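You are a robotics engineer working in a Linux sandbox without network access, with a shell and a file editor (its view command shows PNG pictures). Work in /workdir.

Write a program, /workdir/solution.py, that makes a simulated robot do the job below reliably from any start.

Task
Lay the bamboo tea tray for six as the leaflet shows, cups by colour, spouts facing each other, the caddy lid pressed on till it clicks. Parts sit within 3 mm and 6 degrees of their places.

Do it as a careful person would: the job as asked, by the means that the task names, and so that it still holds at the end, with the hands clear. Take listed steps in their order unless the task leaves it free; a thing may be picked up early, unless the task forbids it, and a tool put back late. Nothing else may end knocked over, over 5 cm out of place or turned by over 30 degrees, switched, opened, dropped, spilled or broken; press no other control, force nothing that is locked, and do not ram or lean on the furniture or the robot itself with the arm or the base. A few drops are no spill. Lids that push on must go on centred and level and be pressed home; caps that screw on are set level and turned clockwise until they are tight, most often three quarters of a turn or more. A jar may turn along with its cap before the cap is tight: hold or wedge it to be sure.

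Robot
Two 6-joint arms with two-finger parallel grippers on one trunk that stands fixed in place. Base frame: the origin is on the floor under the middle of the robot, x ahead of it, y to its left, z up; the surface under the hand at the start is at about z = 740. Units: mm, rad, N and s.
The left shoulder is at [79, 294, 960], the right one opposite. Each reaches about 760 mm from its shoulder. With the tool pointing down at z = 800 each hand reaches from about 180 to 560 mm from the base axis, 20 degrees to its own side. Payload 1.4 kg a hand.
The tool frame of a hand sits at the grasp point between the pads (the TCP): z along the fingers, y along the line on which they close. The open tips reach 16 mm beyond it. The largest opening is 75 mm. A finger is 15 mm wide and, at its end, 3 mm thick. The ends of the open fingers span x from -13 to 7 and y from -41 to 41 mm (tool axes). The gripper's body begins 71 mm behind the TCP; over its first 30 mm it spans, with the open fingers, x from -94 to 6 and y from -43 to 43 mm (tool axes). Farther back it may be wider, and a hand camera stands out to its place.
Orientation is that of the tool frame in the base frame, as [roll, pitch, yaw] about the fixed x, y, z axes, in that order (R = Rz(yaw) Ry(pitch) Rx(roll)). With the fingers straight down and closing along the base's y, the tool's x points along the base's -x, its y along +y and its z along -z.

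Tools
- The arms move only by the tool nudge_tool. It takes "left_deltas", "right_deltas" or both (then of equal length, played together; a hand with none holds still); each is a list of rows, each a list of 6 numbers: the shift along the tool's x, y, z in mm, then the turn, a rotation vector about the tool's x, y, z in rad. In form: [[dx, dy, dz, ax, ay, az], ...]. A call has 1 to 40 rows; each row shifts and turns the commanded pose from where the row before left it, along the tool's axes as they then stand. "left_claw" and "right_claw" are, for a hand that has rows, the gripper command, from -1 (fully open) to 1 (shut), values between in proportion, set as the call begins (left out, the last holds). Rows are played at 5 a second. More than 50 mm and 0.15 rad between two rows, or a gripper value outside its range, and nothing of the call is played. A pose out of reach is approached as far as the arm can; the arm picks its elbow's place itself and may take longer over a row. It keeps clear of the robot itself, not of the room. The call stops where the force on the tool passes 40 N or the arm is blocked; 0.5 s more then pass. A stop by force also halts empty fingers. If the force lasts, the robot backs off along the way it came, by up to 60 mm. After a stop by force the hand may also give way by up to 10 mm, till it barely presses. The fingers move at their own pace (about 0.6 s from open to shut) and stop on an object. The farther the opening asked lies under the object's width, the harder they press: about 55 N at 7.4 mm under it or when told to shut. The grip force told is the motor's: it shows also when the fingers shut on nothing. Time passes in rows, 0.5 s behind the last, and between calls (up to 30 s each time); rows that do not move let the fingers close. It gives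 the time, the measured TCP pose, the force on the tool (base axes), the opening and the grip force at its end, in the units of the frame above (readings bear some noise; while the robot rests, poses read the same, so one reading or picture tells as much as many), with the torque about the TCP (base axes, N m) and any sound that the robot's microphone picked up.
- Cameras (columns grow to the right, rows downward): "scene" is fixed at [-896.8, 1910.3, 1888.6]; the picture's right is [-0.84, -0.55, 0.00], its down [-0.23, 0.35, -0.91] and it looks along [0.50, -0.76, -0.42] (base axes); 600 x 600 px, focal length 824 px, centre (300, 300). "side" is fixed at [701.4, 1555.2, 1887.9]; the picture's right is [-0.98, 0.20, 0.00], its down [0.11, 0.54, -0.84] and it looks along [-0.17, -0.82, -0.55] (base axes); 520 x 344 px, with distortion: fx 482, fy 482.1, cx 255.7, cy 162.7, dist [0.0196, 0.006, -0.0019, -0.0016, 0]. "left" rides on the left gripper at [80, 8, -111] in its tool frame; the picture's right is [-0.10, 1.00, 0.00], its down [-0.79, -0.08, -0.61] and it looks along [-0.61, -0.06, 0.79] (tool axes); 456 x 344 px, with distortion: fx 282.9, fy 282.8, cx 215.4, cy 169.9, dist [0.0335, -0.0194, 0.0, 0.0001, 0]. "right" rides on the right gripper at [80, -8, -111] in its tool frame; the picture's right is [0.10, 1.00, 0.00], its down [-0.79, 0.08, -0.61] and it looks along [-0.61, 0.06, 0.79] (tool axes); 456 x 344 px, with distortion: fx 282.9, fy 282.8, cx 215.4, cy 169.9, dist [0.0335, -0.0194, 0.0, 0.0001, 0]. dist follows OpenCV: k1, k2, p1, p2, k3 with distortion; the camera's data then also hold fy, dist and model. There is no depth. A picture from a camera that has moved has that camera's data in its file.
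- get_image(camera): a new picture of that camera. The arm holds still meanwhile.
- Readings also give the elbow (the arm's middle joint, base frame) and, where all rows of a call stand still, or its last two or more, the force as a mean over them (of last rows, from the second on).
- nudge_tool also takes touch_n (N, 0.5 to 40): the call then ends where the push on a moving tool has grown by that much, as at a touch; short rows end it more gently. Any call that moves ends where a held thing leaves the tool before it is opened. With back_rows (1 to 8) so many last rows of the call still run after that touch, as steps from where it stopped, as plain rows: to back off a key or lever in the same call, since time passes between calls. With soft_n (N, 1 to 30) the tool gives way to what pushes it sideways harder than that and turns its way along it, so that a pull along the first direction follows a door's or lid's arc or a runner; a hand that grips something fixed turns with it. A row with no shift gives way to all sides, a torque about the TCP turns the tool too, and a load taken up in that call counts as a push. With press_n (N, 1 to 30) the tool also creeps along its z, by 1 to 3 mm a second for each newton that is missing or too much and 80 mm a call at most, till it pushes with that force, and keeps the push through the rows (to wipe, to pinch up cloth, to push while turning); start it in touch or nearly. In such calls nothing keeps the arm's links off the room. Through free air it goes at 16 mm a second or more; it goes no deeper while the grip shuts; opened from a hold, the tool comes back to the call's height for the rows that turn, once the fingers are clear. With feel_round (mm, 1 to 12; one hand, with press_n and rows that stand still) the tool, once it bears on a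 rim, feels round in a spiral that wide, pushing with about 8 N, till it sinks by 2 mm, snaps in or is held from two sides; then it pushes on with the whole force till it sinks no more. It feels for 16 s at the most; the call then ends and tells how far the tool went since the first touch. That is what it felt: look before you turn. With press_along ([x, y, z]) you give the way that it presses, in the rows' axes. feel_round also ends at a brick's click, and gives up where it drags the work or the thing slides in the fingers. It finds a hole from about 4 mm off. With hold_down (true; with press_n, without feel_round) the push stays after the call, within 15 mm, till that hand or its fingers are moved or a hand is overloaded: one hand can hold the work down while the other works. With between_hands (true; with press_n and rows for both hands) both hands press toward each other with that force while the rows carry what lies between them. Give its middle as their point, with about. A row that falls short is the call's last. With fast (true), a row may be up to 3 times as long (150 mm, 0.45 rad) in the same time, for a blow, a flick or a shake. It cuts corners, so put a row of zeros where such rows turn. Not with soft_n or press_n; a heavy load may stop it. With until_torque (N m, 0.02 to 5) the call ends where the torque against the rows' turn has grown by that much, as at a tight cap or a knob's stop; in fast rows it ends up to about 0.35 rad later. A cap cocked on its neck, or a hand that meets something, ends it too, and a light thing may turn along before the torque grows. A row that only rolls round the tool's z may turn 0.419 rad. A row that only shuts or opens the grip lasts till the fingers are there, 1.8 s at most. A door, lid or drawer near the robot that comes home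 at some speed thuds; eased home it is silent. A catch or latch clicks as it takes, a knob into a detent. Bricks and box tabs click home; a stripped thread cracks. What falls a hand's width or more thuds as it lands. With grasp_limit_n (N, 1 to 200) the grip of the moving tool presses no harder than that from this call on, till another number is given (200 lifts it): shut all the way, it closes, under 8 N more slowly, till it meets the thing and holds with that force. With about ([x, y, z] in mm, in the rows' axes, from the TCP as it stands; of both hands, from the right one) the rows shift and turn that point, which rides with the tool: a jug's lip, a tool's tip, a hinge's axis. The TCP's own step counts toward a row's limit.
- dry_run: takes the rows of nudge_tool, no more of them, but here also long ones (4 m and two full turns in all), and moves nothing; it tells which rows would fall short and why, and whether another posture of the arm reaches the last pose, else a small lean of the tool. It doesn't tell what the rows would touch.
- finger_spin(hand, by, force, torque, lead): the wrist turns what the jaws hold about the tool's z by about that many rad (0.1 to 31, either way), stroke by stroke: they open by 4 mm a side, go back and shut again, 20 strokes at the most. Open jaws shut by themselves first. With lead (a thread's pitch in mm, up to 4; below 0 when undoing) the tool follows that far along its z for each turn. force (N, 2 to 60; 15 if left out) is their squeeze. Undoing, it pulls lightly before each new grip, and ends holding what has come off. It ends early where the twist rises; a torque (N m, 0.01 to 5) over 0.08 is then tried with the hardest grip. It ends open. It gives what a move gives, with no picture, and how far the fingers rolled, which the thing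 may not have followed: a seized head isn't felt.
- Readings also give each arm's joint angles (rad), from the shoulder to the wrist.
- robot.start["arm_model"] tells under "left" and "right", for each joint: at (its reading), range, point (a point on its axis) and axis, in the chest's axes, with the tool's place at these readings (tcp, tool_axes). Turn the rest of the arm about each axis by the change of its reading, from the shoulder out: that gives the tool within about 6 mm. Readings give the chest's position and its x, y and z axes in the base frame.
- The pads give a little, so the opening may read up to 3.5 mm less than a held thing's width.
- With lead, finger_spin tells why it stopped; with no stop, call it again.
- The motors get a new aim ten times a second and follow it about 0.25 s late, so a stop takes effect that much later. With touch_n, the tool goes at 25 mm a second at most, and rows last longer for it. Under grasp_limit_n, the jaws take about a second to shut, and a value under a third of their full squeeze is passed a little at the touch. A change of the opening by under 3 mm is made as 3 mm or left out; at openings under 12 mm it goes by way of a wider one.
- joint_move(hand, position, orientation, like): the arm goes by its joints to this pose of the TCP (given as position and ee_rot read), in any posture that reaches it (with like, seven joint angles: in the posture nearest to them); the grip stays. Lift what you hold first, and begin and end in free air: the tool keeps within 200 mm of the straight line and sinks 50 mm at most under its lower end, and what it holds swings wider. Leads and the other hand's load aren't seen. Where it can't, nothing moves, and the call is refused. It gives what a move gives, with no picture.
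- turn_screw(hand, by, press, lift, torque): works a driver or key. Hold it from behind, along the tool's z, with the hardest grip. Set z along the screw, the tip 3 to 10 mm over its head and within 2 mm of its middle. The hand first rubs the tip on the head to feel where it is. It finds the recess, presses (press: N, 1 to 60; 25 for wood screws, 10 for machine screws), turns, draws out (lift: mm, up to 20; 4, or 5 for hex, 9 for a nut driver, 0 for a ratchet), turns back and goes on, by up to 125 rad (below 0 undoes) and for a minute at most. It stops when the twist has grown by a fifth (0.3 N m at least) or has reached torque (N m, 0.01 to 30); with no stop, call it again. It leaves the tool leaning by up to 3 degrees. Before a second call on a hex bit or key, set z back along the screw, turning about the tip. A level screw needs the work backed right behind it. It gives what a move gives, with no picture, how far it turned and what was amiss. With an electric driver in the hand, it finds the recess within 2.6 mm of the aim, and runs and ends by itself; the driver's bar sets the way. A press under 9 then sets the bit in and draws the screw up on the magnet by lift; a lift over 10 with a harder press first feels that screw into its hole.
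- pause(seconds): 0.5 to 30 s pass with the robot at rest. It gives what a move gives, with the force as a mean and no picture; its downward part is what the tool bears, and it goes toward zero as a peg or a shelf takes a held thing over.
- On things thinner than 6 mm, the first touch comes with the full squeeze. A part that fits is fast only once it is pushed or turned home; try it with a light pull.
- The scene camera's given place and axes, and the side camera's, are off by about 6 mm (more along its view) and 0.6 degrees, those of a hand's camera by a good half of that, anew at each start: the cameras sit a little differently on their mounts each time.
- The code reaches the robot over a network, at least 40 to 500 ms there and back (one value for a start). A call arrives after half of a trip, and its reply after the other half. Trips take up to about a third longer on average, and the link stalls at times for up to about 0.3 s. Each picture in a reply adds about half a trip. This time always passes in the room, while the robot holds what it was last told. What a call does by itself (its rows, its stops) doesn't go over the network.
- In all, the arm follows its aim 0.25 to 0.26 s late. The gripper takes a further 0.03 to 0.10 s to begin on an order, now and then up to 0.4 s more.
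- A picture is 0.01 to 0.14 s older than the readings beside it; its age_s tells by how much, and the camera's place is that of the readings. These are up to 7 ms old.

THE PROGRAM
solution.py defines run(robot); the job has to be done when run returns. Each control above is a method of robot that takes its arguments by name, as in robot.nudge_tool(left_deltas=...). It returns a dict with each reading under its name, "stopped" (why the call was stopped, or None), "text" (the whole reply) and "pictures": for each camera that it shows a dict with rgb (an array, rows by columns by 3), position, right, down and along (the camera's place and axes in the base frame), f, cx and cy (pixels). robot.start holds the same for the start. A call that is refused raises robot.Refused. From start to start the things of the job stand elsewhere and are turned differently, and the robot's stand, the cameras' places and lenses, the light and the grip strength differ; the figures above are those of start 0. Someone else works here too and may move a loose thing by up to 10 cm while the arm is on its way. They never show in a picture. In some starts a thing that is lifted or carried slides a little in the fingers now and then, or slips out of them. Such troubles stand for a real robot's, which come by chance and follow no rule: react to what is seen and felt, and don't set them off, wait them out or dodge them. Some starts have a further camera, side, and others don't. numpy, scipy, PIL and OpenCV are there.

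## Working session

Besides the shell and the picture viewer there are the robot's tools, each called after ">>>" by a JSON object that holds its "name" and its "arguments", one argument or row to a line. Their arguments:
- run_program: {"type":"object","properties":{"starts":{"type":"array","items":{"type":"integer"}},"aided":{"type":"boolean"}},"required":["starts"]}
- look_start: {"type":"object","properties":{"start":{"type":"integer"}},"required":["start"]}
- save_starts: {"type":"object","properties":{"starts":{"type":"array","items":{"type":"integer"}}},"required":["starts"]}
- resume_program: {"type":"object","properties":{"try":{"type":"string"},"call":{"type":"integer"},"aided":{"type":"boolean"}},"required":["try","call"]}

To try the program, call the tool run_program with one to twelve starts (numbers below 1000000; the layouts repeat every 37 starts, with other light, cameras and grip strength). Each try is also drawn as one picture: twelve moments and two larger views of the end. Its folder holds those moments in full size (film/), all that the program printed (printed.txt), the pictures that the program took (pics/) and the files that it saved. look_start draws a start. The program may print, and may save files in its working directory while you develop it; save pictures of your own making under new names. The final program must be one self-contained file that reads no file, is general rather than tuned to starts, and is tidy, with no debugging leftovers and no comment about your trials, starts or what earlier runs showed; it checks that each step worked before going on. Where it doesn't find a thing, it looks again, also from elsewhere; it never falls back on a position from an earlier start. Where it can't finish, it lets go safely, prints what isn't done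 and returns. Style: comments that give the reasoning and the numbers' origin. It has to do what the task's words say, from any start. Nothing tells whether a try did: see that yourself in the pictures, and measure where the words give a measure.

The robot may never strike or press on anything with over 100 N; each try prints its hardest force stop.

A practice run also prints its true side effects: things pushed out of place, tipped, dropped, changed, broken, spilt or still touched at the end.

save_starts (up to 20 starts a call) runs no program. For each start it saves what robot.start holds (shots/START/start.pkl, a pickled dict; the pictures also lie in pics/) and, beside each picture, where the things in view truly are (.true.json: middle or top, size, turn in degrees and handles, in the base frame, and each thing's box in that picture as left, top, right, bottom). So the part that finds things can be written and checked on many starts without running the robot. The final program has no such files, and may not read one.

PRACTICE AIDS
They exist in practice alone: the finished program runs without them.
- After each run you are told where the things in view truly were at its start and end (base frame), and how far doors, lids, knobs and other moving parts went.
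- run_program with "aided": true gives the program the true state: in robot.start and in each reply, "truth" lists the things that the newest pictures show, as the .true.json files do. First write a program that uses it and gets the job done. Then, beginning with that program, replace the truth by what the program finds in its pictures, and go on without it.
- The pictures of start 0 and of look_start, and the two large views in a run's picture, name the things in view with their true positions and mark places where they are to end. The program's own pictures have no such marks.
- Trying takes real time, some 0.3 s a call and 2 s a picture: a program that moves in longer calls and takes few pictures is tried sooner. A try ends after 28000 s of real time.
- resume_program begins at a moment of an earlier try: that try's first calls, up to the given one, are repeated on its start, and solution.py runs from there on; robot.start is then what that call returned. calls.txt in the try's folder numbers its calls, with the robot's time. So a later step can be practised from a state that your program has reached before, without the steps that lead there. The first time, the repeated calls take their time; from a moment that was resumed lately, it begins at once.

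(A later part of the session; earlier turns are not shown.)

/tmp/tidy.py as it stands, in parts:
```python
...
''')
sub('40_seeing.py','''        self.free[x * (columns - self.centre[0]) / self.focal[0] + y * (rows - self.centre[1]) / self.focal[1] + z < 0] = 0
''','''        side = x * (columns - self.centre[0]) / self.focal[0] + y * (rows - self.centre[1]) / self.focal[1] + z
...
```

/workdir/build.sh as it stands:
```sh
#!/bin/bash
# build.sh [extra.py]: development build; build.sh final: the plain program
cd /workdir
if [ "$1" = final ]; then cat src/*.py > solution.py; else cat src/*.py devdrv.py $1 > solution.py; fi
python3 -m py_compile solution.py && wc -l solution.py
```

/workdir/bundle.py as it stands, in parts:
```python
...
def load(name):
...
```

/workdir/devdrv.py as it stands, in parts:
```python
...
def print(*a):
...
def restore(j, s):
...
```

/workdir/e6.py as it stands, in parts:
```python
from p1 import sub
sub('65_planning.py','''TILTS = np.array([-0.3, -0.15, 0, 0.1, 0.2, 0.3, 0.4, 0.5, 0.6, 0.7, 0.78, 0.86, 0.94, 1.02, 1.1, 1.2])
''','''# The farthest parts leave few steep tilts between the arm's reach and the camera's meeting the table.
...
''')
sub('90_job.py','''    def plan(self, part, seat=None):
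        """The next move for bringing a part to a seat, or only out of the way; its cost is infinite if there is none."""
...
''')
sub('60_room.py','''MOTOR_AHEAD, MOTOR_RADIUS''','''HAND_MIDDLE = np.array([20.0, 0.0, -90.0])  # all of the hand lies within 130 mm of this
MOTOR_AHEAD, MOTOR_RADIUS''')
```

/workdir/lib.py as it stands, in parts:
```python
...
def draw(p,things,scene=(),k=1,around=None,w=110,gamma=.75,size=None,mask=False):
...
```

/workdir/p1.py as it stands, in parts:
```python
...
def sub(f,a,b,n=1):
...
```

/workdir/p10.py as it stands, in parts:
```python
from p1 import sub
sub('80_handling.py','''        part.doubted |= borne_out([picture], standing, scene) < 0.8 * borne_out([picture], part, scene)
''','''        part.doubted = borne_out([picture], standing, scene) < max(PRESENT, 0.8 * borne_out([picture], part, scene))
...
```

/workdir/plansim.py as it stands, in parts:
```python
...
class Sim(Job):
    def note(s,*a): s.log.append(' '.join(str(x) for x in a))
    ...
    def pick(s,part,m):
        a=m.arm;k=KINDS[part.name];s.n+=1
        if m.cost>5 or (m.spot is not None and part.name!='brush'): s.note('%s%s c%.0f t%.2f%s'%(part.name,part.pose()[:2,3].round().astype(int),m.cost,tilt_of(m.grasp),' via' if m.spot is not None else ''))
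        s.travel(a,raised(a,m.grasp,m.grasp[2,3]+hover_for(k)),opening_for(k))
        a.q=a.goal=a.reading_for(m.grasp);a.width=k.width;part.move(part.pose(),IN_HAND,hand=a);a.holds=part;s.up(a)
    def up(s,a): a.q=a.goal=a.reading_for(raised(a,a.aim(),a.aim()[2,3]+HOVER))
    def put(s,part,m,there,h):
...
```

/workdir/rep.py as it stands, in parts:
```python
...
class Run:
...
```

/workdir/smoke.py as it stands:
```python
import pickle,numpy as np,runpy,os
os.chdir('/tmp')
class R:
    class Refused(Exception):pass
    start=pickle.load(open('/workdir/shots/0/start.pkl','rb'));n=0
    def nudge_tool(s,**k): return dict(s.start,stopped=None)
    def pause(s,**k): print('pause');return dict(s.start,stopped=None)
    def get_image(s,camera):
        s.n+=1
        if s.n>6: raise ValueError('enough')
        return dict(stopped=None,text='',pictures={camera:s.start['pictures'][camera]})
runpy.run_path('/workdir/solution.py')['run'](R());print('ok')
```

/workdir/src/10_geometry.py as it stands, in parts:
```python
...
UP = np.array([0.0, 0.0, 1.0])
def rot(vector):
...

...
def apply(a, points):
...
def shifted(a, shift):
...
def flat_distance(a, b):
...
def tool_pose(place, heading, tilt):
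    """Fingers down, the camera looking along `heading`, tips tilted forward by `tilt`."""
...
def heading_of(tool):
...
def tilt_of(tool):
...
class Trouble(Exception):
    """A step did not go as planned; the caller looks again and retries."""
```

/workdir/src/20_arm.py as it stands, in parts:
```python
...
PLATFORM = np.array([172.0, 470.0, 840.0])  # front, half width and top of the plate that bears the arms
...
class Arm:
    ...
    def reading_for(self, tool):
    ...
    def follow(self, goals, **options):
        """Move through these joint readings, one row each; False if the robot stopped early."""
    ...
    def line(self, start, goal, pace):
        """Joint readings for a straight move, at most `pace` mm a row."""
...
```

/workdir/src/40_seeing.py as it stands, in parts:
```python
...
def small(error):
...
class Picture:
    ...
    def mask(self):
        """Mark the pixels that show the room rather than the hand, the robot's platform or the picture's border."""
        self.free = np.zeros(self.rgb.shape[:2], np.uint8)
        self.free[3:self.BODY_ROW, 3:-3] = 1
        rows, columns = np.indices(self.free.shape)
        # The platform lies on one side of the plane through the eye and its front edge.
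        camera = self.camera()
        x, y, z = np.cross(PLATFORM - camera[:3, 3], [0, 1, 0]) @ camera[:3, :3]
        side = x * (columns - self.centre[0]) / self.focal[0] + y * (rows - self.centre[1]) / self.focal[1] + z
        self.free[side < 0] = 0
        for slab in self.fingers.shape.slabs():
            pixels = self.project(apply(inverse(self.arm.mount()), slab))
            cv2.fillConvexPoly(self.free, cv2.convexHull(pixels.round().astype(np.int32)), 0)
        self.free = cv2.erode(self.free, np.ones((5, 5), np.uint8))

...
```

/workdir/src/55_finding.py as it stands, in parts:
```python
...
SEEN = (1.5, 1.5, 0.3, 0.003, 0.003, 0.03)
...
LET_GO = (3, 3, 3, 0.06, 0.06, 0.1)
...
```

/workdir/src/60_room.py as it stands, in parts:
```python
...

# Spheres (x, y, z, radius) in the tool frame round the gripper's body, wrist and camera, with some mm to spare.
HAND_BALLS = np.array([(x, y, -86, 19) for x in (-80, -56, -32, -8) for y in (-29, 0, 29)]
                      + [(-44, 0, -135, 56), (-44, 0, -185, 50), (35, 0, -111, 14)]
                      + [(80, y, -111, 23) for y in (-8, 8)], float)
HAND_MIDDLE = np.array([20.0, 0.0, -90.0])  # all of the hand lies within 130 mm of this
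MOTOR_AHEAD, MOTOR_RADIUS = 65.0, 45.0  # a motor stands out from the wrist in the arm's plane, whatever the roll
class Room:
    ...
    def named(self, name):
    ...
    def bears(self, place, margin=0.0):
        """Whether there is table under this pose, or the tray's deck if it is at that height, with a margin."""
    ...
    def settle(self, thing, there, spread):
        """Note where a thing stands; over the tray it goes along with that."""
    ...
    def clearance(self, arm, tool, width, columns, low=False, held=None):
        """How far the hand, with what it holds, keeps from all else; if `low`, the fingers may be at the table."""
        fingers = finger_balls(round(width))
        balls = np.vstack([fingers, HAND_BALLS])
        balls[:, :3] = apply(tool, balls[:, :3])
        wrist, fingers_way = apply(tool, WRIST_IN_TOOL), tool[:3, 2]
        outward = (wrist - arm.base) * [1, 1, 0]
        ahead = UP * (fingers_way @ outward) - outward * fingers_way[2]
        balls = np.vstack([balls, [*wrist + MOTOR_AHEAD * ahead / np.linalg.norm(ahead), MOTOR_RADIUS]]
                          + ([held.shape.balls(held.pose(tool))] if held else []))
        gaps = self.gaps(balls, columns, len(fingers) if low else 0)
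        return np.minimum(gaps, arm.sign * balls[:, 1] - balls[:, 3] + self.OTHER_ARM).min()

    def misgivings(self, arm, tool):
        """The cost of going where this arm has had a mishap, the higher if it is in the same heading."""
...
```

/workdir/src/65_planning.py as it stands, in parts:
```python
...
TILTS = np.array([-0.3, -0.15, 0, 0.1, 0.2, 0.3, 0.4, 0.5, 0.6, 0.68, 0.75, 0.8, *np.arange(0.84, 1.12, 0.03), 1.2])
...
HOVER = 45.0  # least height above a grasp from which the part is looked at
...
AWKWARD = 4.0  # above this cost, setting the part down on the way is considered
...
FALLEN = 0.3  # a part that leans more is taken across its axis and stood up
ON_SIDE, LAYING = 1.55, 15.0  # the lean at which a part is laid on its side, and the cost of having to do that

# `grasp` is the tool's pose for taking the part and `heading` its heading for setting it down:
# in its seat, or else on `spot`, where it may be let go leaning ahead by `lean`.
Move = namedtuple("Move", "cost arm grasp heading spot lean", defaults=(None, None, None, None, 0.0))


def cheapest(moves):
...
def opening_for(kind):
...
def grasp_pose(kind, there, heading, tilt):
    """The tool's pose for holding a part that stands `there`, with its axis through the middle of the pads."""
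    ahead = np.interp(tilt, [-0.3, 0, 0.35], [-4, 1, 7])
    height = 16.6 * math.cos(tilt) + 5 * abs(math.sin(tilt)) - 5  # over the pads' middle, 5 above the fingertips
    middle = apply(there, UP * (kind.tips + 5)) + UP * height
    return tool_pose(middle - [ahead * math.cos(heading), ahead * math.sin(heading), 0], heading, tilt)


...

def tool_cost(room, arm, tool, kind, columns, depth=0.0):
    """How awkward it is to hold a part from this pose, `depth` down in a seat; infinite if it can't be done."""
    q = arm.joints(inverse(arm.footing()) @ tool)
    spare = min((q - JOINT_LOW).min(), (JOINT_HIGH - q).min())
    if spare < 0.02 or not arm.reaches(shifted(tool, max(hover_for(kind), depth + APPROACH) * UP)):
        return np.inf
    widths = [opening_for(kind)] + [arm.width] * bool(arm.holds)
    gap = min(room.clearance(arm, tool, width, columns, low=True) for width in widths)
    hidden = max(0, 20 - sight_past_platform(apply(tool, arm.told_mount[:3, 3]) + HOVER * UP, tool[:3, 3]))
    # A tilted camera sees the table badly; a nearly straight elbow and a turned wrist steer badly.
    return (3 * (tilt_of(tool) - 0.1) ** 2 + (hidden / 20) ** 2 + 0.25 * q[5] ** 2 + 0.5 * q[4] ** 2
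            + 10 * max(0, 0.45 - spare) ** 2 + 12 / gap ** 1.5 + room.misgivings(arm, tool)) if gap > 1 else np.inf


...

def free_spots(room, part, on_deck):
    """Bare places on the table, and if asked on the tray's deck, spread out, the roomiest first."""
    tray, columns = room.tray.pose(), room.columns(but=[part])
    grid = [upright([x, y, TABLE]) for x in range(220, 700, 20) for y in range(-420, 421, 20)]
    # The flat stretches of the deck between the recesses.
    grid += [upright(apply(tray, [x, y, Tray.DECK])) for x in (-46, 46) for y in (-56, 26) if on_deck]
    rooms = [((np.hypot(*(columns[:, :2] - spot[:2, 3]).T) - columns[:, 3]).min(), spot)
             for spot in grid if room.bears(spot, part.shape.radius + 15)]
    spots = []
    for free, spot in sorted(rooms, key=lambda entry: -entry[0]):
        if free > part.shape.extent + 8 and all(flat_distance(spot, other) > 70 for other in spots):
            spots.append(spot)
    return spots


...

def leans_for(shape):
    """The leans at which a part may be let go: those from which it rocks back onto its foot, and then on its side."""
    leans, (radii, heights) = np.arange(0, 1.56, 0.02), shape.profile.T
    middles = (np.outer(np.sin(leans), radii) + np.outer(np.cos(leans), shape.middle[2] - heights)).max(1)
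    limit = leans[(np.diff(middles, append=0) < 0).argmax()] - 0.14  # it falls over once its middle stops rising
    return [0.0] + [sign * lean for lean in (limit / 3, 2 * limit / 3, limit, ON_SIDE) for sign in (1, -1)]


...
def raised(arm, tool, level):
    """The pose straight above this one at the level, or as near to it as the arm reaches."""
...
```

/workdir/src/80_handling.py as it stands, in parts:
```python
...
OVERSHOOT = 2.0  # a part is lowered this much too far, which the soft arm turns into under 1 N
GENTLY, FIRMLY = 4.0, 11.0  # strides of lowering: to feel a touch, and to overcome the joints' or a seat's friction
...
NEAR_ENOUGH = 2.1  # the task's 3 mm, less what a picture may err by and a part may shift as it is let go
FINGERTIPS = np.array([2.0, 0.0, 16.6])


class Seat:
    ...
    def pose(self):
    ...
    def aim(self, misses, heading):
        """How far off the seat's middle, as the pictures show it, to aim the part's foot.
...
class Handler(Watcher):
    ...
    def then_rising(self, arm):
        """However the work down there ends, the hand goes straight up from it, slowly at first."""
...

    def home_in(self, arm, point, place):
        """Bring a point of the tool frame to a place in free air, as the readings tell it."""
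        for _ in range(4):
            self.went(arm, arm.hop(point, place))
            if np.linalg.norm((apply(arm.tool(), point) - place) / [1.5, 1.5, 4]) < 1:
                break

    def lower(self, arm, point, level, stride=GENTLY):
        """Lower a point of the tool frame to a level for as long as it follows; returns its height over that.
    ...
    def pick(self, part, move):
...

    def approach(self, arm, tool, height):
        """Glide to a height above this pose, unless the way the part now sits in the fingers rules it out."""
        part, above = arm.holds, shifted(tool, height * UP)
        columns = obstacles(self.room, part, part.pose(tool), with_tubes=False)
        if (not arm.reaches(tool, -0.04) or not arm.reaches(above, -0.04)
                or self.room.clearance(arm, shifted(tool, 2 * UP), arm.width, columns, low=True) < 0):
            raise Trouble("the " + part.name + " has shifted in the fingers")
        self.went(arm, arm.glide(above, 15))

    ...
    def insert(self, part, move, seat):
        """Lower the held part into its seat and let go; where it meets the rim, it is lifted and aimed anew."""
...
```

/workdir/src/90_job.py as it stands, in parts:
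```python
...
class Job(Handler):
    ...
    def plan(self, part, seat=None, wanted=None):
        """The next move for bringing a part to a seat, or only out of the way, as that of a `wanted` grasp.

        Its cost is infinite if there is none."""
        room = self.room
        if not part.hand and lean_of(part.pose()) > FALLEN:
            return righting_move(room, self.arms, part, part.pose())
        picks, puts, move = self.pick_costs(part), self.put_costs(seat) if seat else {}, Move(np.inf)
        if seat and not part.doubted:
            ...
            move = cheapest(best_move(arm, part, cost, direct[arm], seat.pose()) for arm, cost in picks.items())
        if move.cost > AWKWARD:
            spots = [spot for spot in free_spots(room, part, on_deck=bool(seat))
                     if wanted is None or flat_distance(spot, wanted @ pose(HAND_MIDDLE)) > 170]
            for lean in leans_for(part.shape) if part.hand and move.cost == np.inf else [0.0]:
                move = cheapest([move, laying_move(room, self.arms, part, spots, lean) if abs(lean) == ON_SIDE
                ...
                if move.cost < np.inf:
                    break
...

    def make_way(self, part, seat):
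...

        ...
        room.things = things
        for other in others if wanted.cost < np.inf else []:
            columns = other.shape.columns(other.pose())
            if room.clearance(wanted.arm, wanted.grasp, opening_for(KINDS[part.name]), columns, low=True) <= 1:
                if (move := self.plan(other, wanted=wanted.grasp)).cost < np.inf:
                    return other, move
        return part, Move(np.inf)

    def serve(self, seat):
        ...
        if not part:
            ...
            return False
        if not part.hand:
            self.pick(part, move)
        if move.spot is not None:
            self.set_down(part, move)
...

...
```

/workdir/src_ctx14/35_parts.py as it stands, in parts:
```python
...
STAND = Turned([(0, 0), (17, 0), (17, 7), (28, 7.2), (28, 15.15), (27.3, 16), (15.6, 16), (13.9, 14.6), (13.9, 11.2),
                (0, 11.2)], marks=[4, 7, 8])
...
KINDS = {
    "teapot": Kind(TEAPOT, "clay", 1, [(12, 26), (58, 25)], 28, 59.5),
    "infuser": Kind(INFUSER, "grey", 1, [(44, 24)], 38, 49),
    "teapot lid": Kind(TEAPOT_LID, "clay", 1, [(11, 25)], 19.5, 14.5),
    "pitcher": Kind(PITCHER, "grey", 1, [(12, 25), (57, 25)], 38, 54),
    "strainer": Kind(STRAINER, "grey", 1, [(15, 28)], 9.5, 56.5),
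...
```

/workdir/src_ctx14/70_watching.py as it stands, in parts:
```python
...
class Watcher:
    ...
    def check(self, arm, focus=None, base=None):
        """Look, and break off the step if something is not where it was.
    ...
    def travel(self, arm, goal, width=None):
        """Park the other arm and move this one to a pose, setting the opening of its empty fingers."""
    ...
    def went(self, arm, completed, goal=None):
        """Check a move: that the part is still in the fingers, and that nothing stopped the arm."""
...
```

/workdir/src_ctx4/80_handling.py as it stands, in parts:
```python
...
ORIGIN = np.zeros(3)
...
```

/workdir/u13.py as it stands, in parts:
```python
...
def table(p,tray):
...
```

```bash
cd /workdir && cat > /tmp/e3.py <<'EOF'
import sys; sys.path.insert(0,'/workdir')
from p1 import sub
sub('80_handling.py','''FINGERTIPS = np.array([2.0, 0.0, 16.6])
''','')
sub('65_planning.py','''ON_SIDE, LAYING = 1.55, 15.0  # the lean at which a part is laid on its side, and the cost of having to do that
''','''ON_SIDE, LAYING = 1.55, 15.0  # the lean at which a part is laid on its side, and the cost of having to do that
FAR_OFF, DRAW = 630.0, 60.0  # beyond this distance the elbow is nearly straight at a stand; it may be drawn in so far
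HOLLOW = 11.2  # height of the floor of a stand's hollow
FINGERTIPS = np.array([2.0, 0.0, 16.6])
''')
sub('65_planning.py','''# in its seat, or else on `spot`, where it may be let go leaning ahead by `lean`.
Move = namedtuple("Move", "cost arm grasp heading spot lean", defaults=(None, None, None, None, 0.0))
''','''# in its seat, or else on `spot`, where it may be let go leaning ahead by `lean`.
# With a `draw`, the part is not lifted but drawn that way by the shut fingers.
Move = namedtuple("Move", "cost arm grasp heading spot lean draw", defaults=(None, None, None, None, 0.0, ORIGIN))
''')
sub('65_planning.py','''def tool_cost(room, arm, tool, kind, columns, depth=0.0):
''','''def tool_cost(room, arm, tool, kind, columns, depth=0.0, shut=False):
''')
sub('65_planning.py','''    widths = [opening_for(kind)] + [arm.width] * bool(arm.holds)
''','''    widths = [0 if shut else opening_for(kind)] + [arm.width] * bool(arm.holds)
''')
sub('65_planning.py','''def leans_for(shape):
''','''def drawing_move(room, arms, stand):
    """Where to set the fingertips into a far stand's hollow, so as to draw it toward an arm.

    That takes less reach, aim and room than a grasp. The stand won't tip, as its foot is wider than its hollow."""
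    there, kind, columns, moves = stand.pose(), KINDS[stand.name], room.columns(but=[stand]), []
    for arm in arms:
        bearing = math.atan2(*(there[:3, 3] - arm.base)[1::-1])
        inward = rot(bearing * UP) @ [-1, 0, 0]
        end = shifted(there, DRAW * inward)
        if (flat_distance(there, pose(arm.base)) > FAR_OFF and room.bears(end, STAND.radius)
                and free_round(end, columns) > STAND.radius):
            for tilt, turn in itertools.product(TILTS, (-0.3, 0, 0.3)):
                tool = tool_pose(apply(there, HOLLOW * UP) + 3 * inward, bearing + turn, tilt) @ pose(-FINGERTIPS)
                cost = max(tool_cost(room, arm, shifted(tool, way * inward), kind, columns, shut=True)
                           for way in (0, DRAW))
                moves.append(Move(cost + AWKWARD, arm, tool, draw=DRAW * inward))
    return cheapest(moves)


def leans_for(shape):
''')
sub('65_planning.py','''def free_spots(room, part, on_deck):
''','''def free_round(spot, columns):
    return (np.hypot(*(columns[:, :2] - spot[:2, 3]).T) - columns[:, 3]).min()


def free_spots(room, part, on_deck):
''')
sub('65_planning.py','''    rooms = [((np.hypot(*(columns[:, :2] - spot[:2, 3]).T) - columns[:, 3]).min(), spot)
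             for spot in grid if room.bears(spot, part.shape.radius + 15)]
''','''    rooms = [(free_round(spot, columns), spot) for spot in grid if room.bears(spot, part.shape.radius + 15)]
''')
sub('80_handling.py','''    def home_in(self, arm, point, place):
''','''    def home_in(self, arm, point, place, within=1.5):
''')
sub('80_handling.py','''/ [1.5, 1.5, 4]) < 1:''','''/ [within, within, 4]) < 1:''')
sub('80_handling.py','''    def approach(self, arm, tool, height):
''','''    def draw_near(self, stand, move):
        """Draw a stand over the table, with the shut fingertips bearing lightly on the floor of its hollow."""
        arm, planned = move.arm, stand.pose()
        self.travel(arm, raised(arm, move.grasp, move.grasp[2, 3] + HOVER), 0)
        self.check(arm, stand)
        if flat_distance(stand.pose(), planned) > 10:
            raise Trouble("the stand has been moved")
        tips, stand.doubted = apply(move.grasp, FINGERTIPS) + (stand.pose() - planned)[:3, 3], True
        with self.then_rising(arm):
            self.home_in(arm, FINGERTIPS, tips + 15 * UP, within=6)
            self.lower(arm, FINGERTIPS, tips[2] - 2 * OVERSHOOT, FIRMLY)
            self.went(arm, arm.follow(arm.line(arm.aim(), shifted(arm.aim(), move.draw), 6)))
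        self.room.settle(stand, shifted(stand.pose(), move.draw), LET_GO)

    def approach(self, arm, tool, height):
''')
sub('90_job.py','''        if move.cost > AWKWARD:
            spots = [spot for spot in free_spots(room, part, on_deck=bool(seat))
                     if wanted is None or flat_distance(spot, wanted @ pose(HAND_MIDDLE)) > 170]
''','''        if seat and part.name == "stand" and not part.hand:
            move = cheapest([move, drawing_move(room, self.arms, part)])
        if move.cost > AWKWARD:
            spots = [spot for spot in free_spots(room, part, on_deck=bool(seat))
                     if wanted is None or flat_distance(spot, wanted @ pose(HAND_MIDDLE)) > 170]
''')
sub('90_job.py','''        for other in others if wanted.cost < np.inf else []:
            columns = other.shape.columns(other.pose())
            if room.clearance(wanted.arm, wanted.grasp, opening_for(KINDS[part.name]), columns, low=True) <= 1:
                if (move := self.plan(other, wanted=wanted.grasp)).cost < np.inf:
                    return other, move
''','''        width = 0 if wanted.draw.any() else opening_for(KINDS[part.name])
        for other in others if wanted.cost < np.inf else []:
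            columns, tools = other.shape.columns(other.pose()), (wanted.grasp, shifted(wanted.grasp, wanted.draw))
            if min(room.clearance(wanted.arm, tool, width, columns, low=True) for tool in tools) <= 1:
                if (move := self.plan(other, wanted=tools[1])).cost < np.inf:
                    return other, move
''')
sub('90_job.py','''        if not part.hand:
            self.pick(part, move)
''','''        if move.draw.any():
            self.draw_near(part, move)
        elif not part.hand:
            self.pick(part, move)
''')
s=open('/workdir/plansim.py').read()
s=s.replace("    def up(s,a)","""    def draw_near(s,part,m):
        a=m.arm;s.note('DRAW %s c%.1f t%.2f q%s'%(part.pose()[:2,3].round(),m.cost,tilt_of(m.grasp),a.reading_for(m.grasp).round(2)))
        s.travel(a,raised(a,m.grasp,m.grasp[2,3]+HOVER),0);a.q=a.goal=a.reading_for(shifted(m.grasp,m.draw));s.room.settle(part,shifted(part.pose(),m.draw),SEEN);s.up(a)
    def up(s,a)""")
open('/workdir/plansim.py','w').write(s)
EOF
python3 /tmp/e3.py && ./build.sh snap.py && python3 - <<'EOF'
from lib import *
L=pickle.load(open('layouts.pkl','rb'))
for l,s in sorted(L.items()):
    o=[]
    for t in s['things']:
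        if t[0] in KINDS and t[0]!='brush stand':
            p=(t[1]@small(t[2]))[:2,3];d=min(math.dist(p,(60,300)),math.dist(p,(60,-300)))
            if d>615:o.append('%s(%d,%d) %d'%(t[0],*p,d))
    if o:print(l,o)
EOF
timeout 300 python3 plansim.py 17
```

```text
2720 solution.py
1 ['teapot(678,241) 621']
2 ['stand(690,293) 630']
3 ['caddy(674,-145) 633', 'caddy lid(725,-264) 666', 'teapot lid(667,137) 628']
4 ['stand(698,320) 638', 'pitcher(716,-261) 658']
6 ['caddy lid(666,-421) 618']
7 ['stand(693,272) 634']
9 ['caddy lid(714,-339) 655']
10 ['caddy lid(681,-335) 622']
11 ['teapot(686,344) 628']
12 ['teapot lid(754,233) 698', 'pitcher(663,-478) 629', 'caddy lid(684,-311) 624']
16 ['stand(709,205) 656', 'stand(674,368) 618']
17 ['caddy lid(692,-390) 638', 'stand(689,-528) 669']
21 ['teapot lid(681,281) 622']
23 ['teapot lid(687,275) 627']
17 moves 22 ok  blue cup[ 549 -448] c101 t0.30 via; DRAW [ 690. -529.] c7.3 t0.87 q[-0.33  1.35  0.73  0.27 -0.04  0.06] 82s
```

>>> {"name": "resume_program", "arguments": {
  "try": "034_start54",
  "call": 521
}}

```text
start 54: the program ran to its end; ended at 1213 s after 116 calls; force stops 0; side effects: none; picture: runs/038_start54/film.png
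truly, at the start (base frame, mm): bamboo tea tray middle [492.0, -109.0, 759.0], turned -89.0 degrees; cup stand middle [335.0, 136.0, 748.0], turned -93.0 degrees; green tea cup middle [467.0, -404.0, 758.0], turned -90.0 degrees; cup stand middle [358.0, -325.0, 748.0], turned 89.0 degrees; white tea cup middle [433.0, 185.0, 758.0], turned -22.0 degrees; cup stand middle [474.0, 95.0, 748.0], turned -73.0 degrees; blue tea cup middle [548.0, -448.0, 758.0], turned -80.0 degrees; cup stand middle [440.0, -315.0, 748.0], turned -84.0 degrees; blue tea cup middle [521.0, 181.0, 758.0], turned 15.0 degrees; cup stand middle [627.0, 298.0, 748.0], turned -76.0 degrees; green tea cup middle [378.0, -415.0, 758.0], turned 93.0 degrees; cup stand middle [693.0, -531.0, 748.0], turned -9.0 degrees; white tea cup middle [350.0, 233.0, 758.0], turned 102.0 degrees; clay teapot middle [475.0, 290.0, 771.0], turned 15.0 degrees; tea infuser middle [343.0, 315.0, 762.0], turned -109.0 degrees; teapot lid middle [604.0, 115.0, 755.0], turned -75.0 degrees
truly, at the end (base frame, mm): bamboo tea tray middle [492.0, -109.0, 759.0], turned -89.0 degrees; cup stand middle [476.0, -109.0, 764.0], turned -143.0 degrees; cup stand middle [358.0, -325.0, 748.0], turned 89.0 degrees; white tea cup middle [433.0, 185.0, 758.0], turned -22.0 degrees; cup stand middle [474.0, 95.0, 748.0], turned -73.0 degrees; blue tea cup middle [339.0, 80.0, 758.0], turned 11.0 degrees; cup stand middle [440.0, -315.0, 748.0], turned -84.0 degrees; blue tea cup middle [521.0, 181.0, 758.0], turned 15.0 degrees; cup stand middle [475.0, -18.0, 764.0], turned -130.0 degrees; green tea cup middle [378.0, -415.0, 758.0], turned 93.0 degrees; cup stand middle [478.0, -201.0, 764.0], turned 9.0 degrees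; white tea cup middle [350.0, 233.0, 758.0], turned 102.0 degrees; clay teapot middle [572.0, -22.0, 787.0], turned -87.0 degrees; tea infuser middle [573.0, -24.0, 798.0], turned 161.0 degrees; teapot lid middle [572.0, -24.0, 829.0], turned -101.0 degrees; tea pitcher middle [574.0, -142.0, 785.0], turned -89.0 degrees
t=1212 troubles 0 ['Trying again, as the stand is not where it was.']
```

```bash
cd /workdir && sed -n '20,200p' runs/038_start54/dev.txt | cut -c1-200 | head -120
```

```text
 996.0 #536   move 2 sh 0.85 step err [-0.7 -0.4  0.3] turn 11
 997.1 #537   move 2 sh 0.85 step err [-0.7 -0.3  2.5] turn 12
 997.1 #537   lower 3.0
 998.0 #538   grip 61 -> 60.6 force [0.1 0.5 0.9]
1000.1 #539   move 7 sh 0.78 steer err [1.2 0.9 1.3] turn 9
1000.1 #540   look tool[ 0.2 -0.3 -0.3] focus[-0.1  0.4 -1. ] sup 70/82 tray 27/28 
1000.1 #540 PLAN stand [ 691.4 -530.2  740.1]  right cost 7.2 tilt 0.87  RIGHTING
1016.8 #541   move 35 sh 1.26 steer err [-2.2  1.8  5. ] turn 8
1016.8 #542   look tool[-5.8  1.5  1.7] focus[ 2.1 -1.1 -0.2] sup 140/169 tray 0/0 
1020.4 #543   move 12 sh 1.43 hop err [ 0.2  1.6 -1.6] turn 4
1021.9 #544   move 4 sh 1.43 step err [-0.5 -0.2  3.4] turn 6
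1023.2 #545   move 3 sh 1.46 step err [ 5.2 -0.7  7.2] turn 29
1024.4 #546   move 2 sh 1.46 step err [ 5.  -0.8 11.7] turn 29
1025.5 #547   move 2 sh 1.47 step err [ 6.7 -1.2 15.7] turn 36
1025.5 #547   lower 5.6
1029.0 #548   move 14 sh 1.08 step err [27.6 -2.4 48.3] turn 166
1031.2 #549   move 7 sh 1.03 steer err [ 1.3 -1.9  4.6] turn 12
1037.2 #550   move 26 sh 0.83 steer err [-0.9 -1.2  2. ] turn 13
1037.2 #551   look tool[0. 0. 0.] tray 0/0 
1041.7 #552   move 16 sh 0.80 steer err [-2.3  0.6  0.9] turn 9
1041.7 #553   look tool[-1.  -0.1 -0.9] tray 0/0 
1047.7 #554   move 11 sh 0.54 steer err [-1.9  1.2  1.4] turn 8
1047.7 #555   look tool[0. 0. 0.] tray 0/0 
1047.7 #555 EXAMINED stand True [ 680.6 -531.6  739.7] -> [ 680.9 -530.4  740. ] lean 0
1047.7 #555 EXAMINED stand True [ 637.2 -510.8  739.9] -> [ 680.9 -530.4  740. ] lean 0
1047.7 #555 PLAN stand [ 680.9 -530.4  740. ]  right cost 7.1 tilt 0.90  
1061.9 #556   move 36 sh 1.27 steer err [-0.9 -0.   2. ] turn 11
1061.9 #557   look tool[-3.1  1.7  2.1] focus[ 1.3 -1.2 -0.1] sup 148/183 tray 0/0 
1065.7 #558   move 13 sh 1.40 hop err [0.2 2.5 3.6] turn 7
1068.6 #559   move 11 sh 1.39 hop err [0.1 2.2 5.1] turn 8
1071.6 #560   move 11 sh 1.40 hop err [1.8 2.8 3.6] turn 15
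1074.6 #561   move 11 sh 1.39 hop err [ 0.7  2.4 -0.4] turn 19
1075.9 #562   move 3 sh 1.40 step err [1.4 2.2 2.1] turn 20
1077.0 #563   move 2 sh 1.40 step err [1.6 2.1 4.7] turn 21
1078.2 #564   move 2 sh 1.41 step err [2.8 2.2 4.8] turn 26
1078.2 #564   lower 0.8
1079.7 #565   grip 0 -> 55.0 force [-0.9  2.2  1. ]
1081.9 #566   move 7 sh 1.32 steer err [-1.8 -3.9 -1.8] turn 9
1086.4 #567   move 18 sh 0.31 steer err [-3.3 -3.3 -5.6] turn 16
1087.9 #569   PAUSE
1087.9 #570   look tool[ 0.1 -2.4  0.8] held[ 0.3 -0.1 -0.8][ 0.8 -0.  -1.1] sup 70/97 | over seat(rad,tan,z)[ -4.8  -6.8 103.9] lean 2.3 tray 68/106 
1087.9 #570   line up [0. 0. 0.] q [  5.1  30.8 210.4   5.2  55.8 -47.5]
1091.8 #571   move 10 sh 0.58 steer err [-3.1 -3.2 -4.9] turn 14
1091.8 #572   look tool[-4.4  2.9 -1. ] held[-0.3 -0.3  0.2][-0.4 -0.5  0.5] sup 13/15 | over seat(rad,tan,z)[-6.9  0.7  9.3] lean 0.7 tray 133/241 
1095.0 #573   move 8 sh 0.62 hop err [-0.1 -0.8 -1.8] turn 11
1096.6 #575   PAUSE
1096.6 #576   look tool[ 0.   0.1 -0.2] held[2.2 1.5 1.5][ 0.5  0.6 -0.7] sup 12/14 | over seat(rad,tan,z)[-1.7  0.8 -0.2] lean 0.8 tray 76/153 
1100.3 #577   move 12 sh 0.61 hop err [ 0.1 -0.6 -0.7] turn 8
1100.3 #578   look tool[-0.1  0.1  0.2] held[ 3.  -0.5  1.8][-0.6  1.   0.8] sup 20/38 | over seat(rad,tan,z)[ 0.3 -1.4  0.5] lean 1.7 tray 82/176 
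1104.4 #579   move 12 sh 0.60 hop err [ 0.9  0.3 -0.3] turn 7
1106.0 #581   PAUSE
1106.0 #582   look tool[-0.3  0.  -0.3] held[-4.7 -1.4 -3.2][-0.4 -0.5  0.5] sup 9/11 | over seat(rad,tan,z)[ 2.4 -0.7  9.5] lean 1.6 tray 103/201 
1109.8 #583   move 11 sh 0.61 hop err [0.2 0.4 0.3] turn 6
1111.4 #585   PAUSE
1111.4 #586   look tool[ 0.1  0.3 -0.2] held[4.2 1.1 3.2][ 0.6  0.8 -0.8] sup 13/22 | over seat(rad,tan,z)[-1.2  1.7 -0.7] lean 1.8 tray 83/175 
1115.4 #587   move 12 sh 0.59 hop err [-0.   0.6  0. ] turn 6
1116.9 #589   PAUSE
1116.9 #590   look tool[ 0.1 -0.5 -0.6] held[-1.6 -0.1 -1.4][-0.6 -0.5  0.9] sup 11/21 | over seat(rad,tan,z)[ 0.2 -0.2  6. ] lean 1.8 tray 105/202 
1119.0 #591   move 2 sh 0.61 step err [-0.4  0.3 -1. ] turn 5
1120.1 #592   move 2 sh 0.62 step err [-0.4  0.1 -0.5] turn 7
1121.3 #593   move 2 sh 0.63 step err [ 1.3 -0.1  1.8] turn 7
1121.3 #593   lower 4.4
1122.8 #595   PAUSE
1122.8 #596   look tool[2.4 0.3 0.2] held[ 0.  0. -0.][-0.  0.  0.] sup 0/0 | over seat(rad,tan,z)[ 4.2 -0.1 -2.9] lean 1.4 tray 59/112 ['stand']
1124.7 #597   grip 0 -> 55.0 force [-1.3  0.2  1.9]
1126.8 #598   move 7 sh 0.49 steer err [ 2.1 -0.3  1.8] turn 9
1126.8 #598 PRINT Trying again, as the stand is not where it was.
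1126.8 #598 PLAN stand [ 484.8 -201.7  804. ] held right cost 2.0 tilt -0.30 via [ 560. -340.  740.] lean 0.47 
1146.4 #599   move 18 sh 0.78 steer err [0.  0.6 0.4] turn 8
1146.4 #600   look tool[ 0.8  0.8 -0.2] held[-2.4  0.5 -2.8][ 0.4 -1.4 -0.6] sup 79/98 tray 15/35 
1149.9 #601   move 11 sh 0.92 steer err [1.  0.9 1.6] turn 3
1151.3 #602   move 3 sh 0.94 step err [0.1 0.9 0.9] turn 2
1152.4 #603   move 2 sh 0.95 step err [0.3 0.9 0.8] turn 2
1152.4 #603   lower -0.0
1153.5 #604   move 2 sh 0.95 step err [0.6 0.6 3.6] turn 3
1154.5 #605   move 1 sh 0.95 step err [0.7 0.5 5.2] turn 5
1154.5 #605   lower 3.9
1155.4 #606   grip 67 -> 67.0 force [-0.1 -0.4  0.4]
1157.6 #607   move 7 sh 0.87 steer err [1.5 0.7 3. ] turn 8
1160.7 #608   move 11 sh 0.82 steer err [ 1.1  0.4 -1.6] turn 6
1160.7 #609   look tool[-1.2 -0.4 -0.6] tray 51/80 
1164.0 #610   move 10 sh 0.90 steer err [0.5 1.5 0.6] turn 7
1164.0 #611   look tool[-1.3 -0.3 -0.4] tray 80/120 
1168.8 #612   move 17 sh 0.99 steer err [ 0.  -0.1  0.4] turn 4
1168.8 #613   look tool[-2.8  0.5 -2.1] tray 38/51 
1168.8 #613 EXAMINED stand True [ 557.2 -339.1  749.6] -> [ 558.8 -340.9  740. ] lean 0
1168.8 #613 PLAN stand [ 558.8 -340.9  740. ]  right cost 0.5 tilt 0.30  
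1175.8 #614   move 16 sh 1.00 steer err [1.4 0.9 1.5] turn 9
1175.8 #615   look tool[ 0.9 -0.4  1.4] focus[ 0.4  0.2 -0. ] sup 137/168 tray 36/62 
1179.5 #616   move 12 sh 1.04 hop err [1.3 1.1 2.7] turn 9
1182.5 #617   move 11 sh 1.04 hop err [0.1 0.3 1.2] turn 8
1183.8 #618   move 3 sh 1.05 step err [ 0.7 -0.3  0.1] turn 9
1184.8 #619   move 1 sh 1.05 step err [ 0.4 -0.5  0.2] turn 9
1184.8 #619   lower 0.1
1186.7 #620   grip 0 -> 54.6 force [ 0.  -0.6  0. ]
1188.9 #621   move 7 sh 1.00 steer err [ 0.8 -0.9  0.3] turn 3
1192.9 #622   move 15 sh 0.60 steer err [ 1.5 -0.8  1.1] turn 13
1192.9 #623   look tool[-0.5  0.1  0.1] held[-1.1  0.1  0.9][-0.  -0.2  0. ] sup 140/161 | over seat(rad,tan,z)[  2.1  -1.3 108.7] lean 0.9 tray 68/89 
1192.9 #623   line up [0. 0. 0.] q [ 24.   60.2 138.6  96.2 -16.8  51.6]
1196.3 #624   move 10 sh 0.73 steer err [ 1.  -1.1 -0.4] turn 9
1196.3 #625   look tool[-1.9 -0.3 -0.5] held[ 0. -0. -0.][ 0.2  0.  -0. ] sup 135/160 | over seat(rad,tan,z)[-1.2 -1.1 14.2] lean 0.6 tray 95/142 
1199.3 #626   move 8 sh 0.75 hop err [ 0.6 -0.3 -0.6] turn 8
1199.3 #627   look tool[-0.4 -0.4  0.3] held[-0.1  0.   0.1][-0. -0.  0.] sup 135/160 | over seat(rad,tan,z)[ 0.2 -0.8  4.2] lean 0.6 tray 106/142 
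1202.9 #628   move 11 sh 0.75 hop err [-0.4  0.7 -0.8] turn 6
1202.9 #629   look tool[ 0.2  0.2 -0.4] held[-0. -0. -0.][ 0.1 -0.  -0. ] sup 134/160 | over seat(rad,tan,z)[-0.2  0.8  3.4] lean 0.7 tray 103/135 
1204.8 #630   move 2 sh 0.76 step err [-0.5 -0.1 -1. ] turn 6
1205.9 #631   move 2 sh 0.77 step err [ 0.4 -0.3 -1. ] turn 7
1207.0 #632   move 2 sh 0.77 step err [ 0.5 -0.3  1.1] turn 6
1208.2 #633   move 2 sh 0.77 step err [ 0.5 -0.3  2.9] turn 6
1208.2 #633   lower 2.0
1208.2 #634   look tool[-0.3 -0.3  0.4] held[ 0.2  0.  -0.2][-0.1  0.1  0. ] sup 138/160 | over seat(rad,tan,z)[ 0.  -0.3 -4.9] lean 0.5 tray 102/136 
1210.0 #635   grip 67 -> 66.5 force [-0.9 -0.5  4.4]
1212.2 #636   move 7 sh 0.69 steer err [ 1.3 -1.8  1. ] turn 16
1212.2 #637   look tool[ 1.2  0.1 -0.4] focus[ 0.  -0.1 -0.9] sup 150/174 tray 93/121 
1212.2 #637 SITS stand True [ 0.4  0.2 -0. ] nominal 0.4 lean 0.0  hops 2 dips 1
```

```bash
cd /workdir && rm -rf src_drag && cp -r src src_drag && cp src_ctx14/*.py src/ && python3 /tmp/tidy.py && python3 /tmp/tidy2.py && cat > /tmp/e4.py <<'EOF'
import sys; sys.path.insert(0,'/workdir')
from p1 import sub
sub('40_seeing.py','''        # The platform lies on one side of the plane through the eye and its front edge.
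        camera = self.camera()
        x, y, z = np.cross(PLATFORM - camera[:3, 3], [0, 1, 0]) @ camera[:3, :3]
        side = x * (columns - self.centre[0]) / self.focal[0] + y * (rows - self.centre[1]) / self.focal[1] + z
        self.free[side < 0] = 0
''','''        # The platform is seen by the rays that point toward its front edge and pass on the robot's side of it.
        camera = self.camera()
        flat = (np.stack([columns, rows], -1) - self.centre) / self.focal
        rays, to_edge = flat @ camera[:3, :2].T + camera[:3, 2], (PLATFORM - camera[:3, 3]) * [1, 0, 1]
        self.free[(rays @ to_edge > 0) & (rays @ np.cross(to_edge, [0, 1, 0]) < 0)] = 0
''')
sub('65_planning.py','''    """The tool's pose for holding a part that stands `there`, with its axis through the middle of the pads."""
    ahead = np.interp(tilt, [-0.3, 0, 0.35], [-4, 1, 7])
''','''    """The tool's pose for holding a part that stands `there`, with its axis through the middle of the pads.

    The steepest tilts serve the farthest parts; a wide one is then held nearer the tips, to spare the arm's reach."""
    ahead = np.interp(tilt, [-0.3, 0, 0.35, 0.8, 0.9], [-4, 1, 7, 7, 7 + kind.width / 10])
''')
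EOF
python3 /tmp/e4.py && cat > t11.py <<'EOF'
from t8 import *
r=Run('037_start54'); E=[e for e in r.L if e['kind']=='look' and 'after' in e]
class R0:
    start=pickle.load(open('shots/0/start.pkl','rb')); Refused=Exception
j=Job(R0()); restore(j,E[-1]['after']); a=j.arms[1]; room=j.room
p=min(room.named('stand'),key=lambda t:t.pose()[1,3])
for d in (0,-4):
    p.rest=shifted(p.rest,[d,0,0])
    m=j.plan(p,j.seats[10]); print(p.pose()[:3,3],m.cost,m.spot, m.grasp is not None and (tilt_of(m.grasp),heading_of(m.grasp),a.reading_for(m.grasp)))
EOF
python3 t11.py; grep -n "def \|^class " rep.py t7.py | head -20
```

```text
[ 694.53 -531.38  739.59] 9.317963288467743 None (0.9, -0.5208979843187482, array([-0.3 ,  1.47,  0.52,  0.35, -0.2 ,  0.19]))
[ 690.53 -531.38  739.59] 7.492913011615103 None (0.9, -0.6517976782183228, array([-0.28,  1.49,  0.47,  0.4 , -0.32,  0.29]))
rep.py:3:_src=open('/workdir/devdrv.py').read();exec(_src[_src.index('def snap(j)'):_src.index('def _wrap(')]);_T={'n':0,'t':0}
rep.py:4:class Run:
rep.py:5:    def __init__(s,name):
rep.py:11:    def data(s,n):
rep.py:13:    def job(s,n,when='after'):
rep.py:17:    def show(s,n,k=1.0,**kw):
t7.py:3:def job(run,seat):
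t7.py:8:def why(j,arm,part,there,depth=0):
```

```bash
cd /workdir && cat > /tmp/e5.py <<'EOF'
import sys; sys.path.insert(0,'/workdir')
from p1 import sub
sub('60_room.py','''# Spheres (x, y, z, radius) in the tool frame round the gripper's body, wrist and camera, with some mm to spare.
HAND_BALLS = np.array([(x, y, -86, 19) for x in (-80, -56, -32, -8) for y in (-29, 0, 29)]
                      + [(-44, 0, -135, 56), (-44, 0, -185, 50), (35, 0, -111, 14)]
                      + [(80, y, -111, 23) for y in (-8, 8)], float)
''','''# Spheres (x, y, z, radius) in the tool frame round the camera, the gripper's body and the wrist, with some mm to spare.
HAND_BALLS = np.array([(80, y, -111, 23) for y in (-8, 8)]
                      + [(x, y, -86, 19) for x in (-80, -56, -32, -8) for y in (-29, 0, 29)]
                      + [(-44, 0, -135, 56), (-44, 0, -185, 50), (35, 0, -111, 14)], float)
''')
sub('60_room.py','''        """How far the hand, with what it holds, keeps from all else; if `low`, the fingers may be at the table."""
''','''        """How far the hand, with what it holds, keeps from all else.

        If `low`, the fingers may be at the table, and so may the camera's spheres: that leaves it 7 mm."""
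''')
sub('60_room.py','''len(fingers) if low else 0)''','''len(fingers) + 2 if low else 0)''')
sub('65_planning.py','''    return (3 * (tilt_of(tool) - 0.1) ** 2 + (hidden / 20) ** 2 + 0.25 * q[5] ** 2 + 0.5 * q[4] ** 2
            + 10 * max(0, 0.45 - spare) ** 2 + 12 / gap ** 1.5 + room.misgivings(arm, tool)) if gap > 1 else np.inf
''','''    posture = 0.25 * q[5] ** 2 + 0.5 * q[4] ** 2 + 10 * max(0, 0.45 - spare) ** 2 + 40 * max(0, 0.85 - q[2]) ** 2
    view = 3 * (tilt_of(tool) - 0.1) ** 2 + (hidden / 20) ** 2
    return posture + view + 12 / gap ** 1.5 + room.misgivings(arm, tool) if gap > 1 else np.inf
''')
EOF
python3 /tmp/e5.py && python3 t11.py && sed -i 's/    def draw_near(s,part,m):/    def draw_near(s,part,m):/' plansim.py && python3 - <<'EOF'
s=open('/workdir/plansim.py').read()
s=s.replace("""if m.cost>5 or""","""if m.cost>5 or tilt_of(m.grasp)>.7 or""").replace("""s.note('%s%s c%.0f t%.2f%s'%(part.name,part.pose()[:2,3].round().astype(int),m.cost,tilt_of(m.grasp),""","""s.note('%s%s c%.0f t%.2f e%.2f%s'%(part.name,part.pose()[:2,3].round().astype(int),m.cost,tilt_of(m.grasp),a.reading_for(m.grasp)[2],""")
open('/workdir/plansim.py','w').write(s)
EOF
(timeout 400 python3 plansim.py 12 3 > /tmp/a.txt &  timeout 400 python3 plansim.py 17 16 > /tmp/b.txt; wait); cat /tmp/a.txt /tmp/b.txt
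```

```text
[ 694.53 -531.38  739.59] 8.852701175264592 None (0.9299999999999999, -0.5208979843187482, array([-0.3 ,  1.42,  0.64,  0.25, -0.2 ,  0.19]))
[ 690.53 -531.38  739.59] 8.200583339612994 None (0.9299999999999999, -0.5208979843187482, array([-0.3 ,  1.39,  0.71,  0.21, -0.2 ,  0.18]))
12 moves 23 ok  blue cup[664 309] c103 t0.60 e0.96 via; teapot lid[755 233] c8 t0.99 e0.74; pitcher[ 664 -479] c7 t0.80 e1.01 via 98s
3 moves 22 ok  pitcher[ 466 -407] c4 t0.10 e1.46 via; caddy lid[ 725 -265] c5 t0.84 e0.88 88s
17 moves 22 ok  caddy lid[ 692 -391] c4 t0.80 e0.85; blue cup[ 549 -448] c101 t0.30 e0.99 via; stand[ 690 -529] c6 t0.93 e0.82 94s
16 moves 22 ok  caddy[ 613 -221] c3 t0.40 e0.94 via; caddy lid[ 640 -369] c4 t0.50 e0.97 via; brush[589 228] c5 t0.60 e1.60; stand[710 205] c4 t0.75 e0.90 75s
```

```bash
cd /workdir && ./build.sh snap.py && python3 smoke.py | tail -1
```

```text
2681 solution.py
ok
```

>>> {"name": "resume_program", "arguments": {
  "try": "034_start54",
  "call": 521
}}

```text
start 54: the program ran to its end; ended at 1124 s after 73 calls; force stops 0; side effects: none; picture: runs/039_start54/film.png
truly, at the start (base frame, mm): bamboo tea tray middle [492.0, -109.0, 759.0], turned -89.0 degrees; cup stand middle [335.0, 136.0, 748.0], turned -93.0 degrees; green tea cup middle [467.0, -404.0, 758.0], turned -90.0 degrees; cup stand middle [358.0, -325.0, 748.0], turned 89.0 degrees; white tea cup middle [433.0, 185.0, 758.0], turned -22.0 degrees; cup stand middle [474.0, 95.0, 748.0], turned -73.0 degrees; blue tea cup middle [548.0, -448.0, 758.0], turned -80.0 degrees; cup stand middle [440.0, -315.0, 748.0], turned -84.0 degrees; blue tea cup middle [521.0, 181.0, 758.0], turned 15.0 degrees; cup stand middle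 [627.0, 298.0, 748.0], turned -76.0 degrees; green tea cup middle [378.0, -415.0, 758.0], turned 93.0 degrees; cup stand middle [693.0, -531.0, 748.0], turned -9.0 degrees; white tea cup middle [350.0, 233.0, 758.0], turned 102.0 degrees; clay teapot middle [475.0, 290.0, 771.0], turned 15.0 degrees; tea infuser middle [343.0, 315.0, 762.0], turned -109.0 degrees; teapot lid middle [604.0, 115.0, 755.0], turned -75.0 degrees
truly, at the end (base frame, mm): bamboo tea tray middle [492.0, -109.0, 759.0], turned -89.0 degrees; cup stand middle [476.0, -109.0, 764.0], turned -143.0 degrees; cup stand middle [358.0, -325.0, 748.0], turned 89.0 degrees; white tea cup middle [433.0, 185.0, 758.0], turned -22.0 degrees; cup stand middle [474.0, 95.0, 748.0], turned -73.0 degrees; blue tea cup middle [339.0, 81.0, 758.0], turned 11.0 degrees; cup stand middle [440.0, -315.0, 748.0], turned -84.0 degrees; blue tea cup middle [521.0, 181.0, 758.0], turned 15.0 degrees; cup stand middle [475.0, -18.0, 764.0], turned -130.0 degrees; green tea cup middle [378.0, -415.0, 758.0], turned 93.0 degrees; cup stand middle [479.0, -202.0, 764.0], turned -9.0 degrees; white tea cup middle [350.0, 233.0, 758.0], turned 102.0 degrees; clay teapot middle [572.0, -22.0, 787.0], turned -87.0 degrees; tea infuser middle [573.0, -24.0, 798.0], turned 161.0 degrees; teapot lid middle [572.0, -24.0, 829.0], turned -101.0 degrees; tea pitcher middle [574.0, -142.0, 785.0], turned -89.0 degrees
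t=1124 troubles 0 ['Trying again, as the stand has shifted in the fingers.']
```

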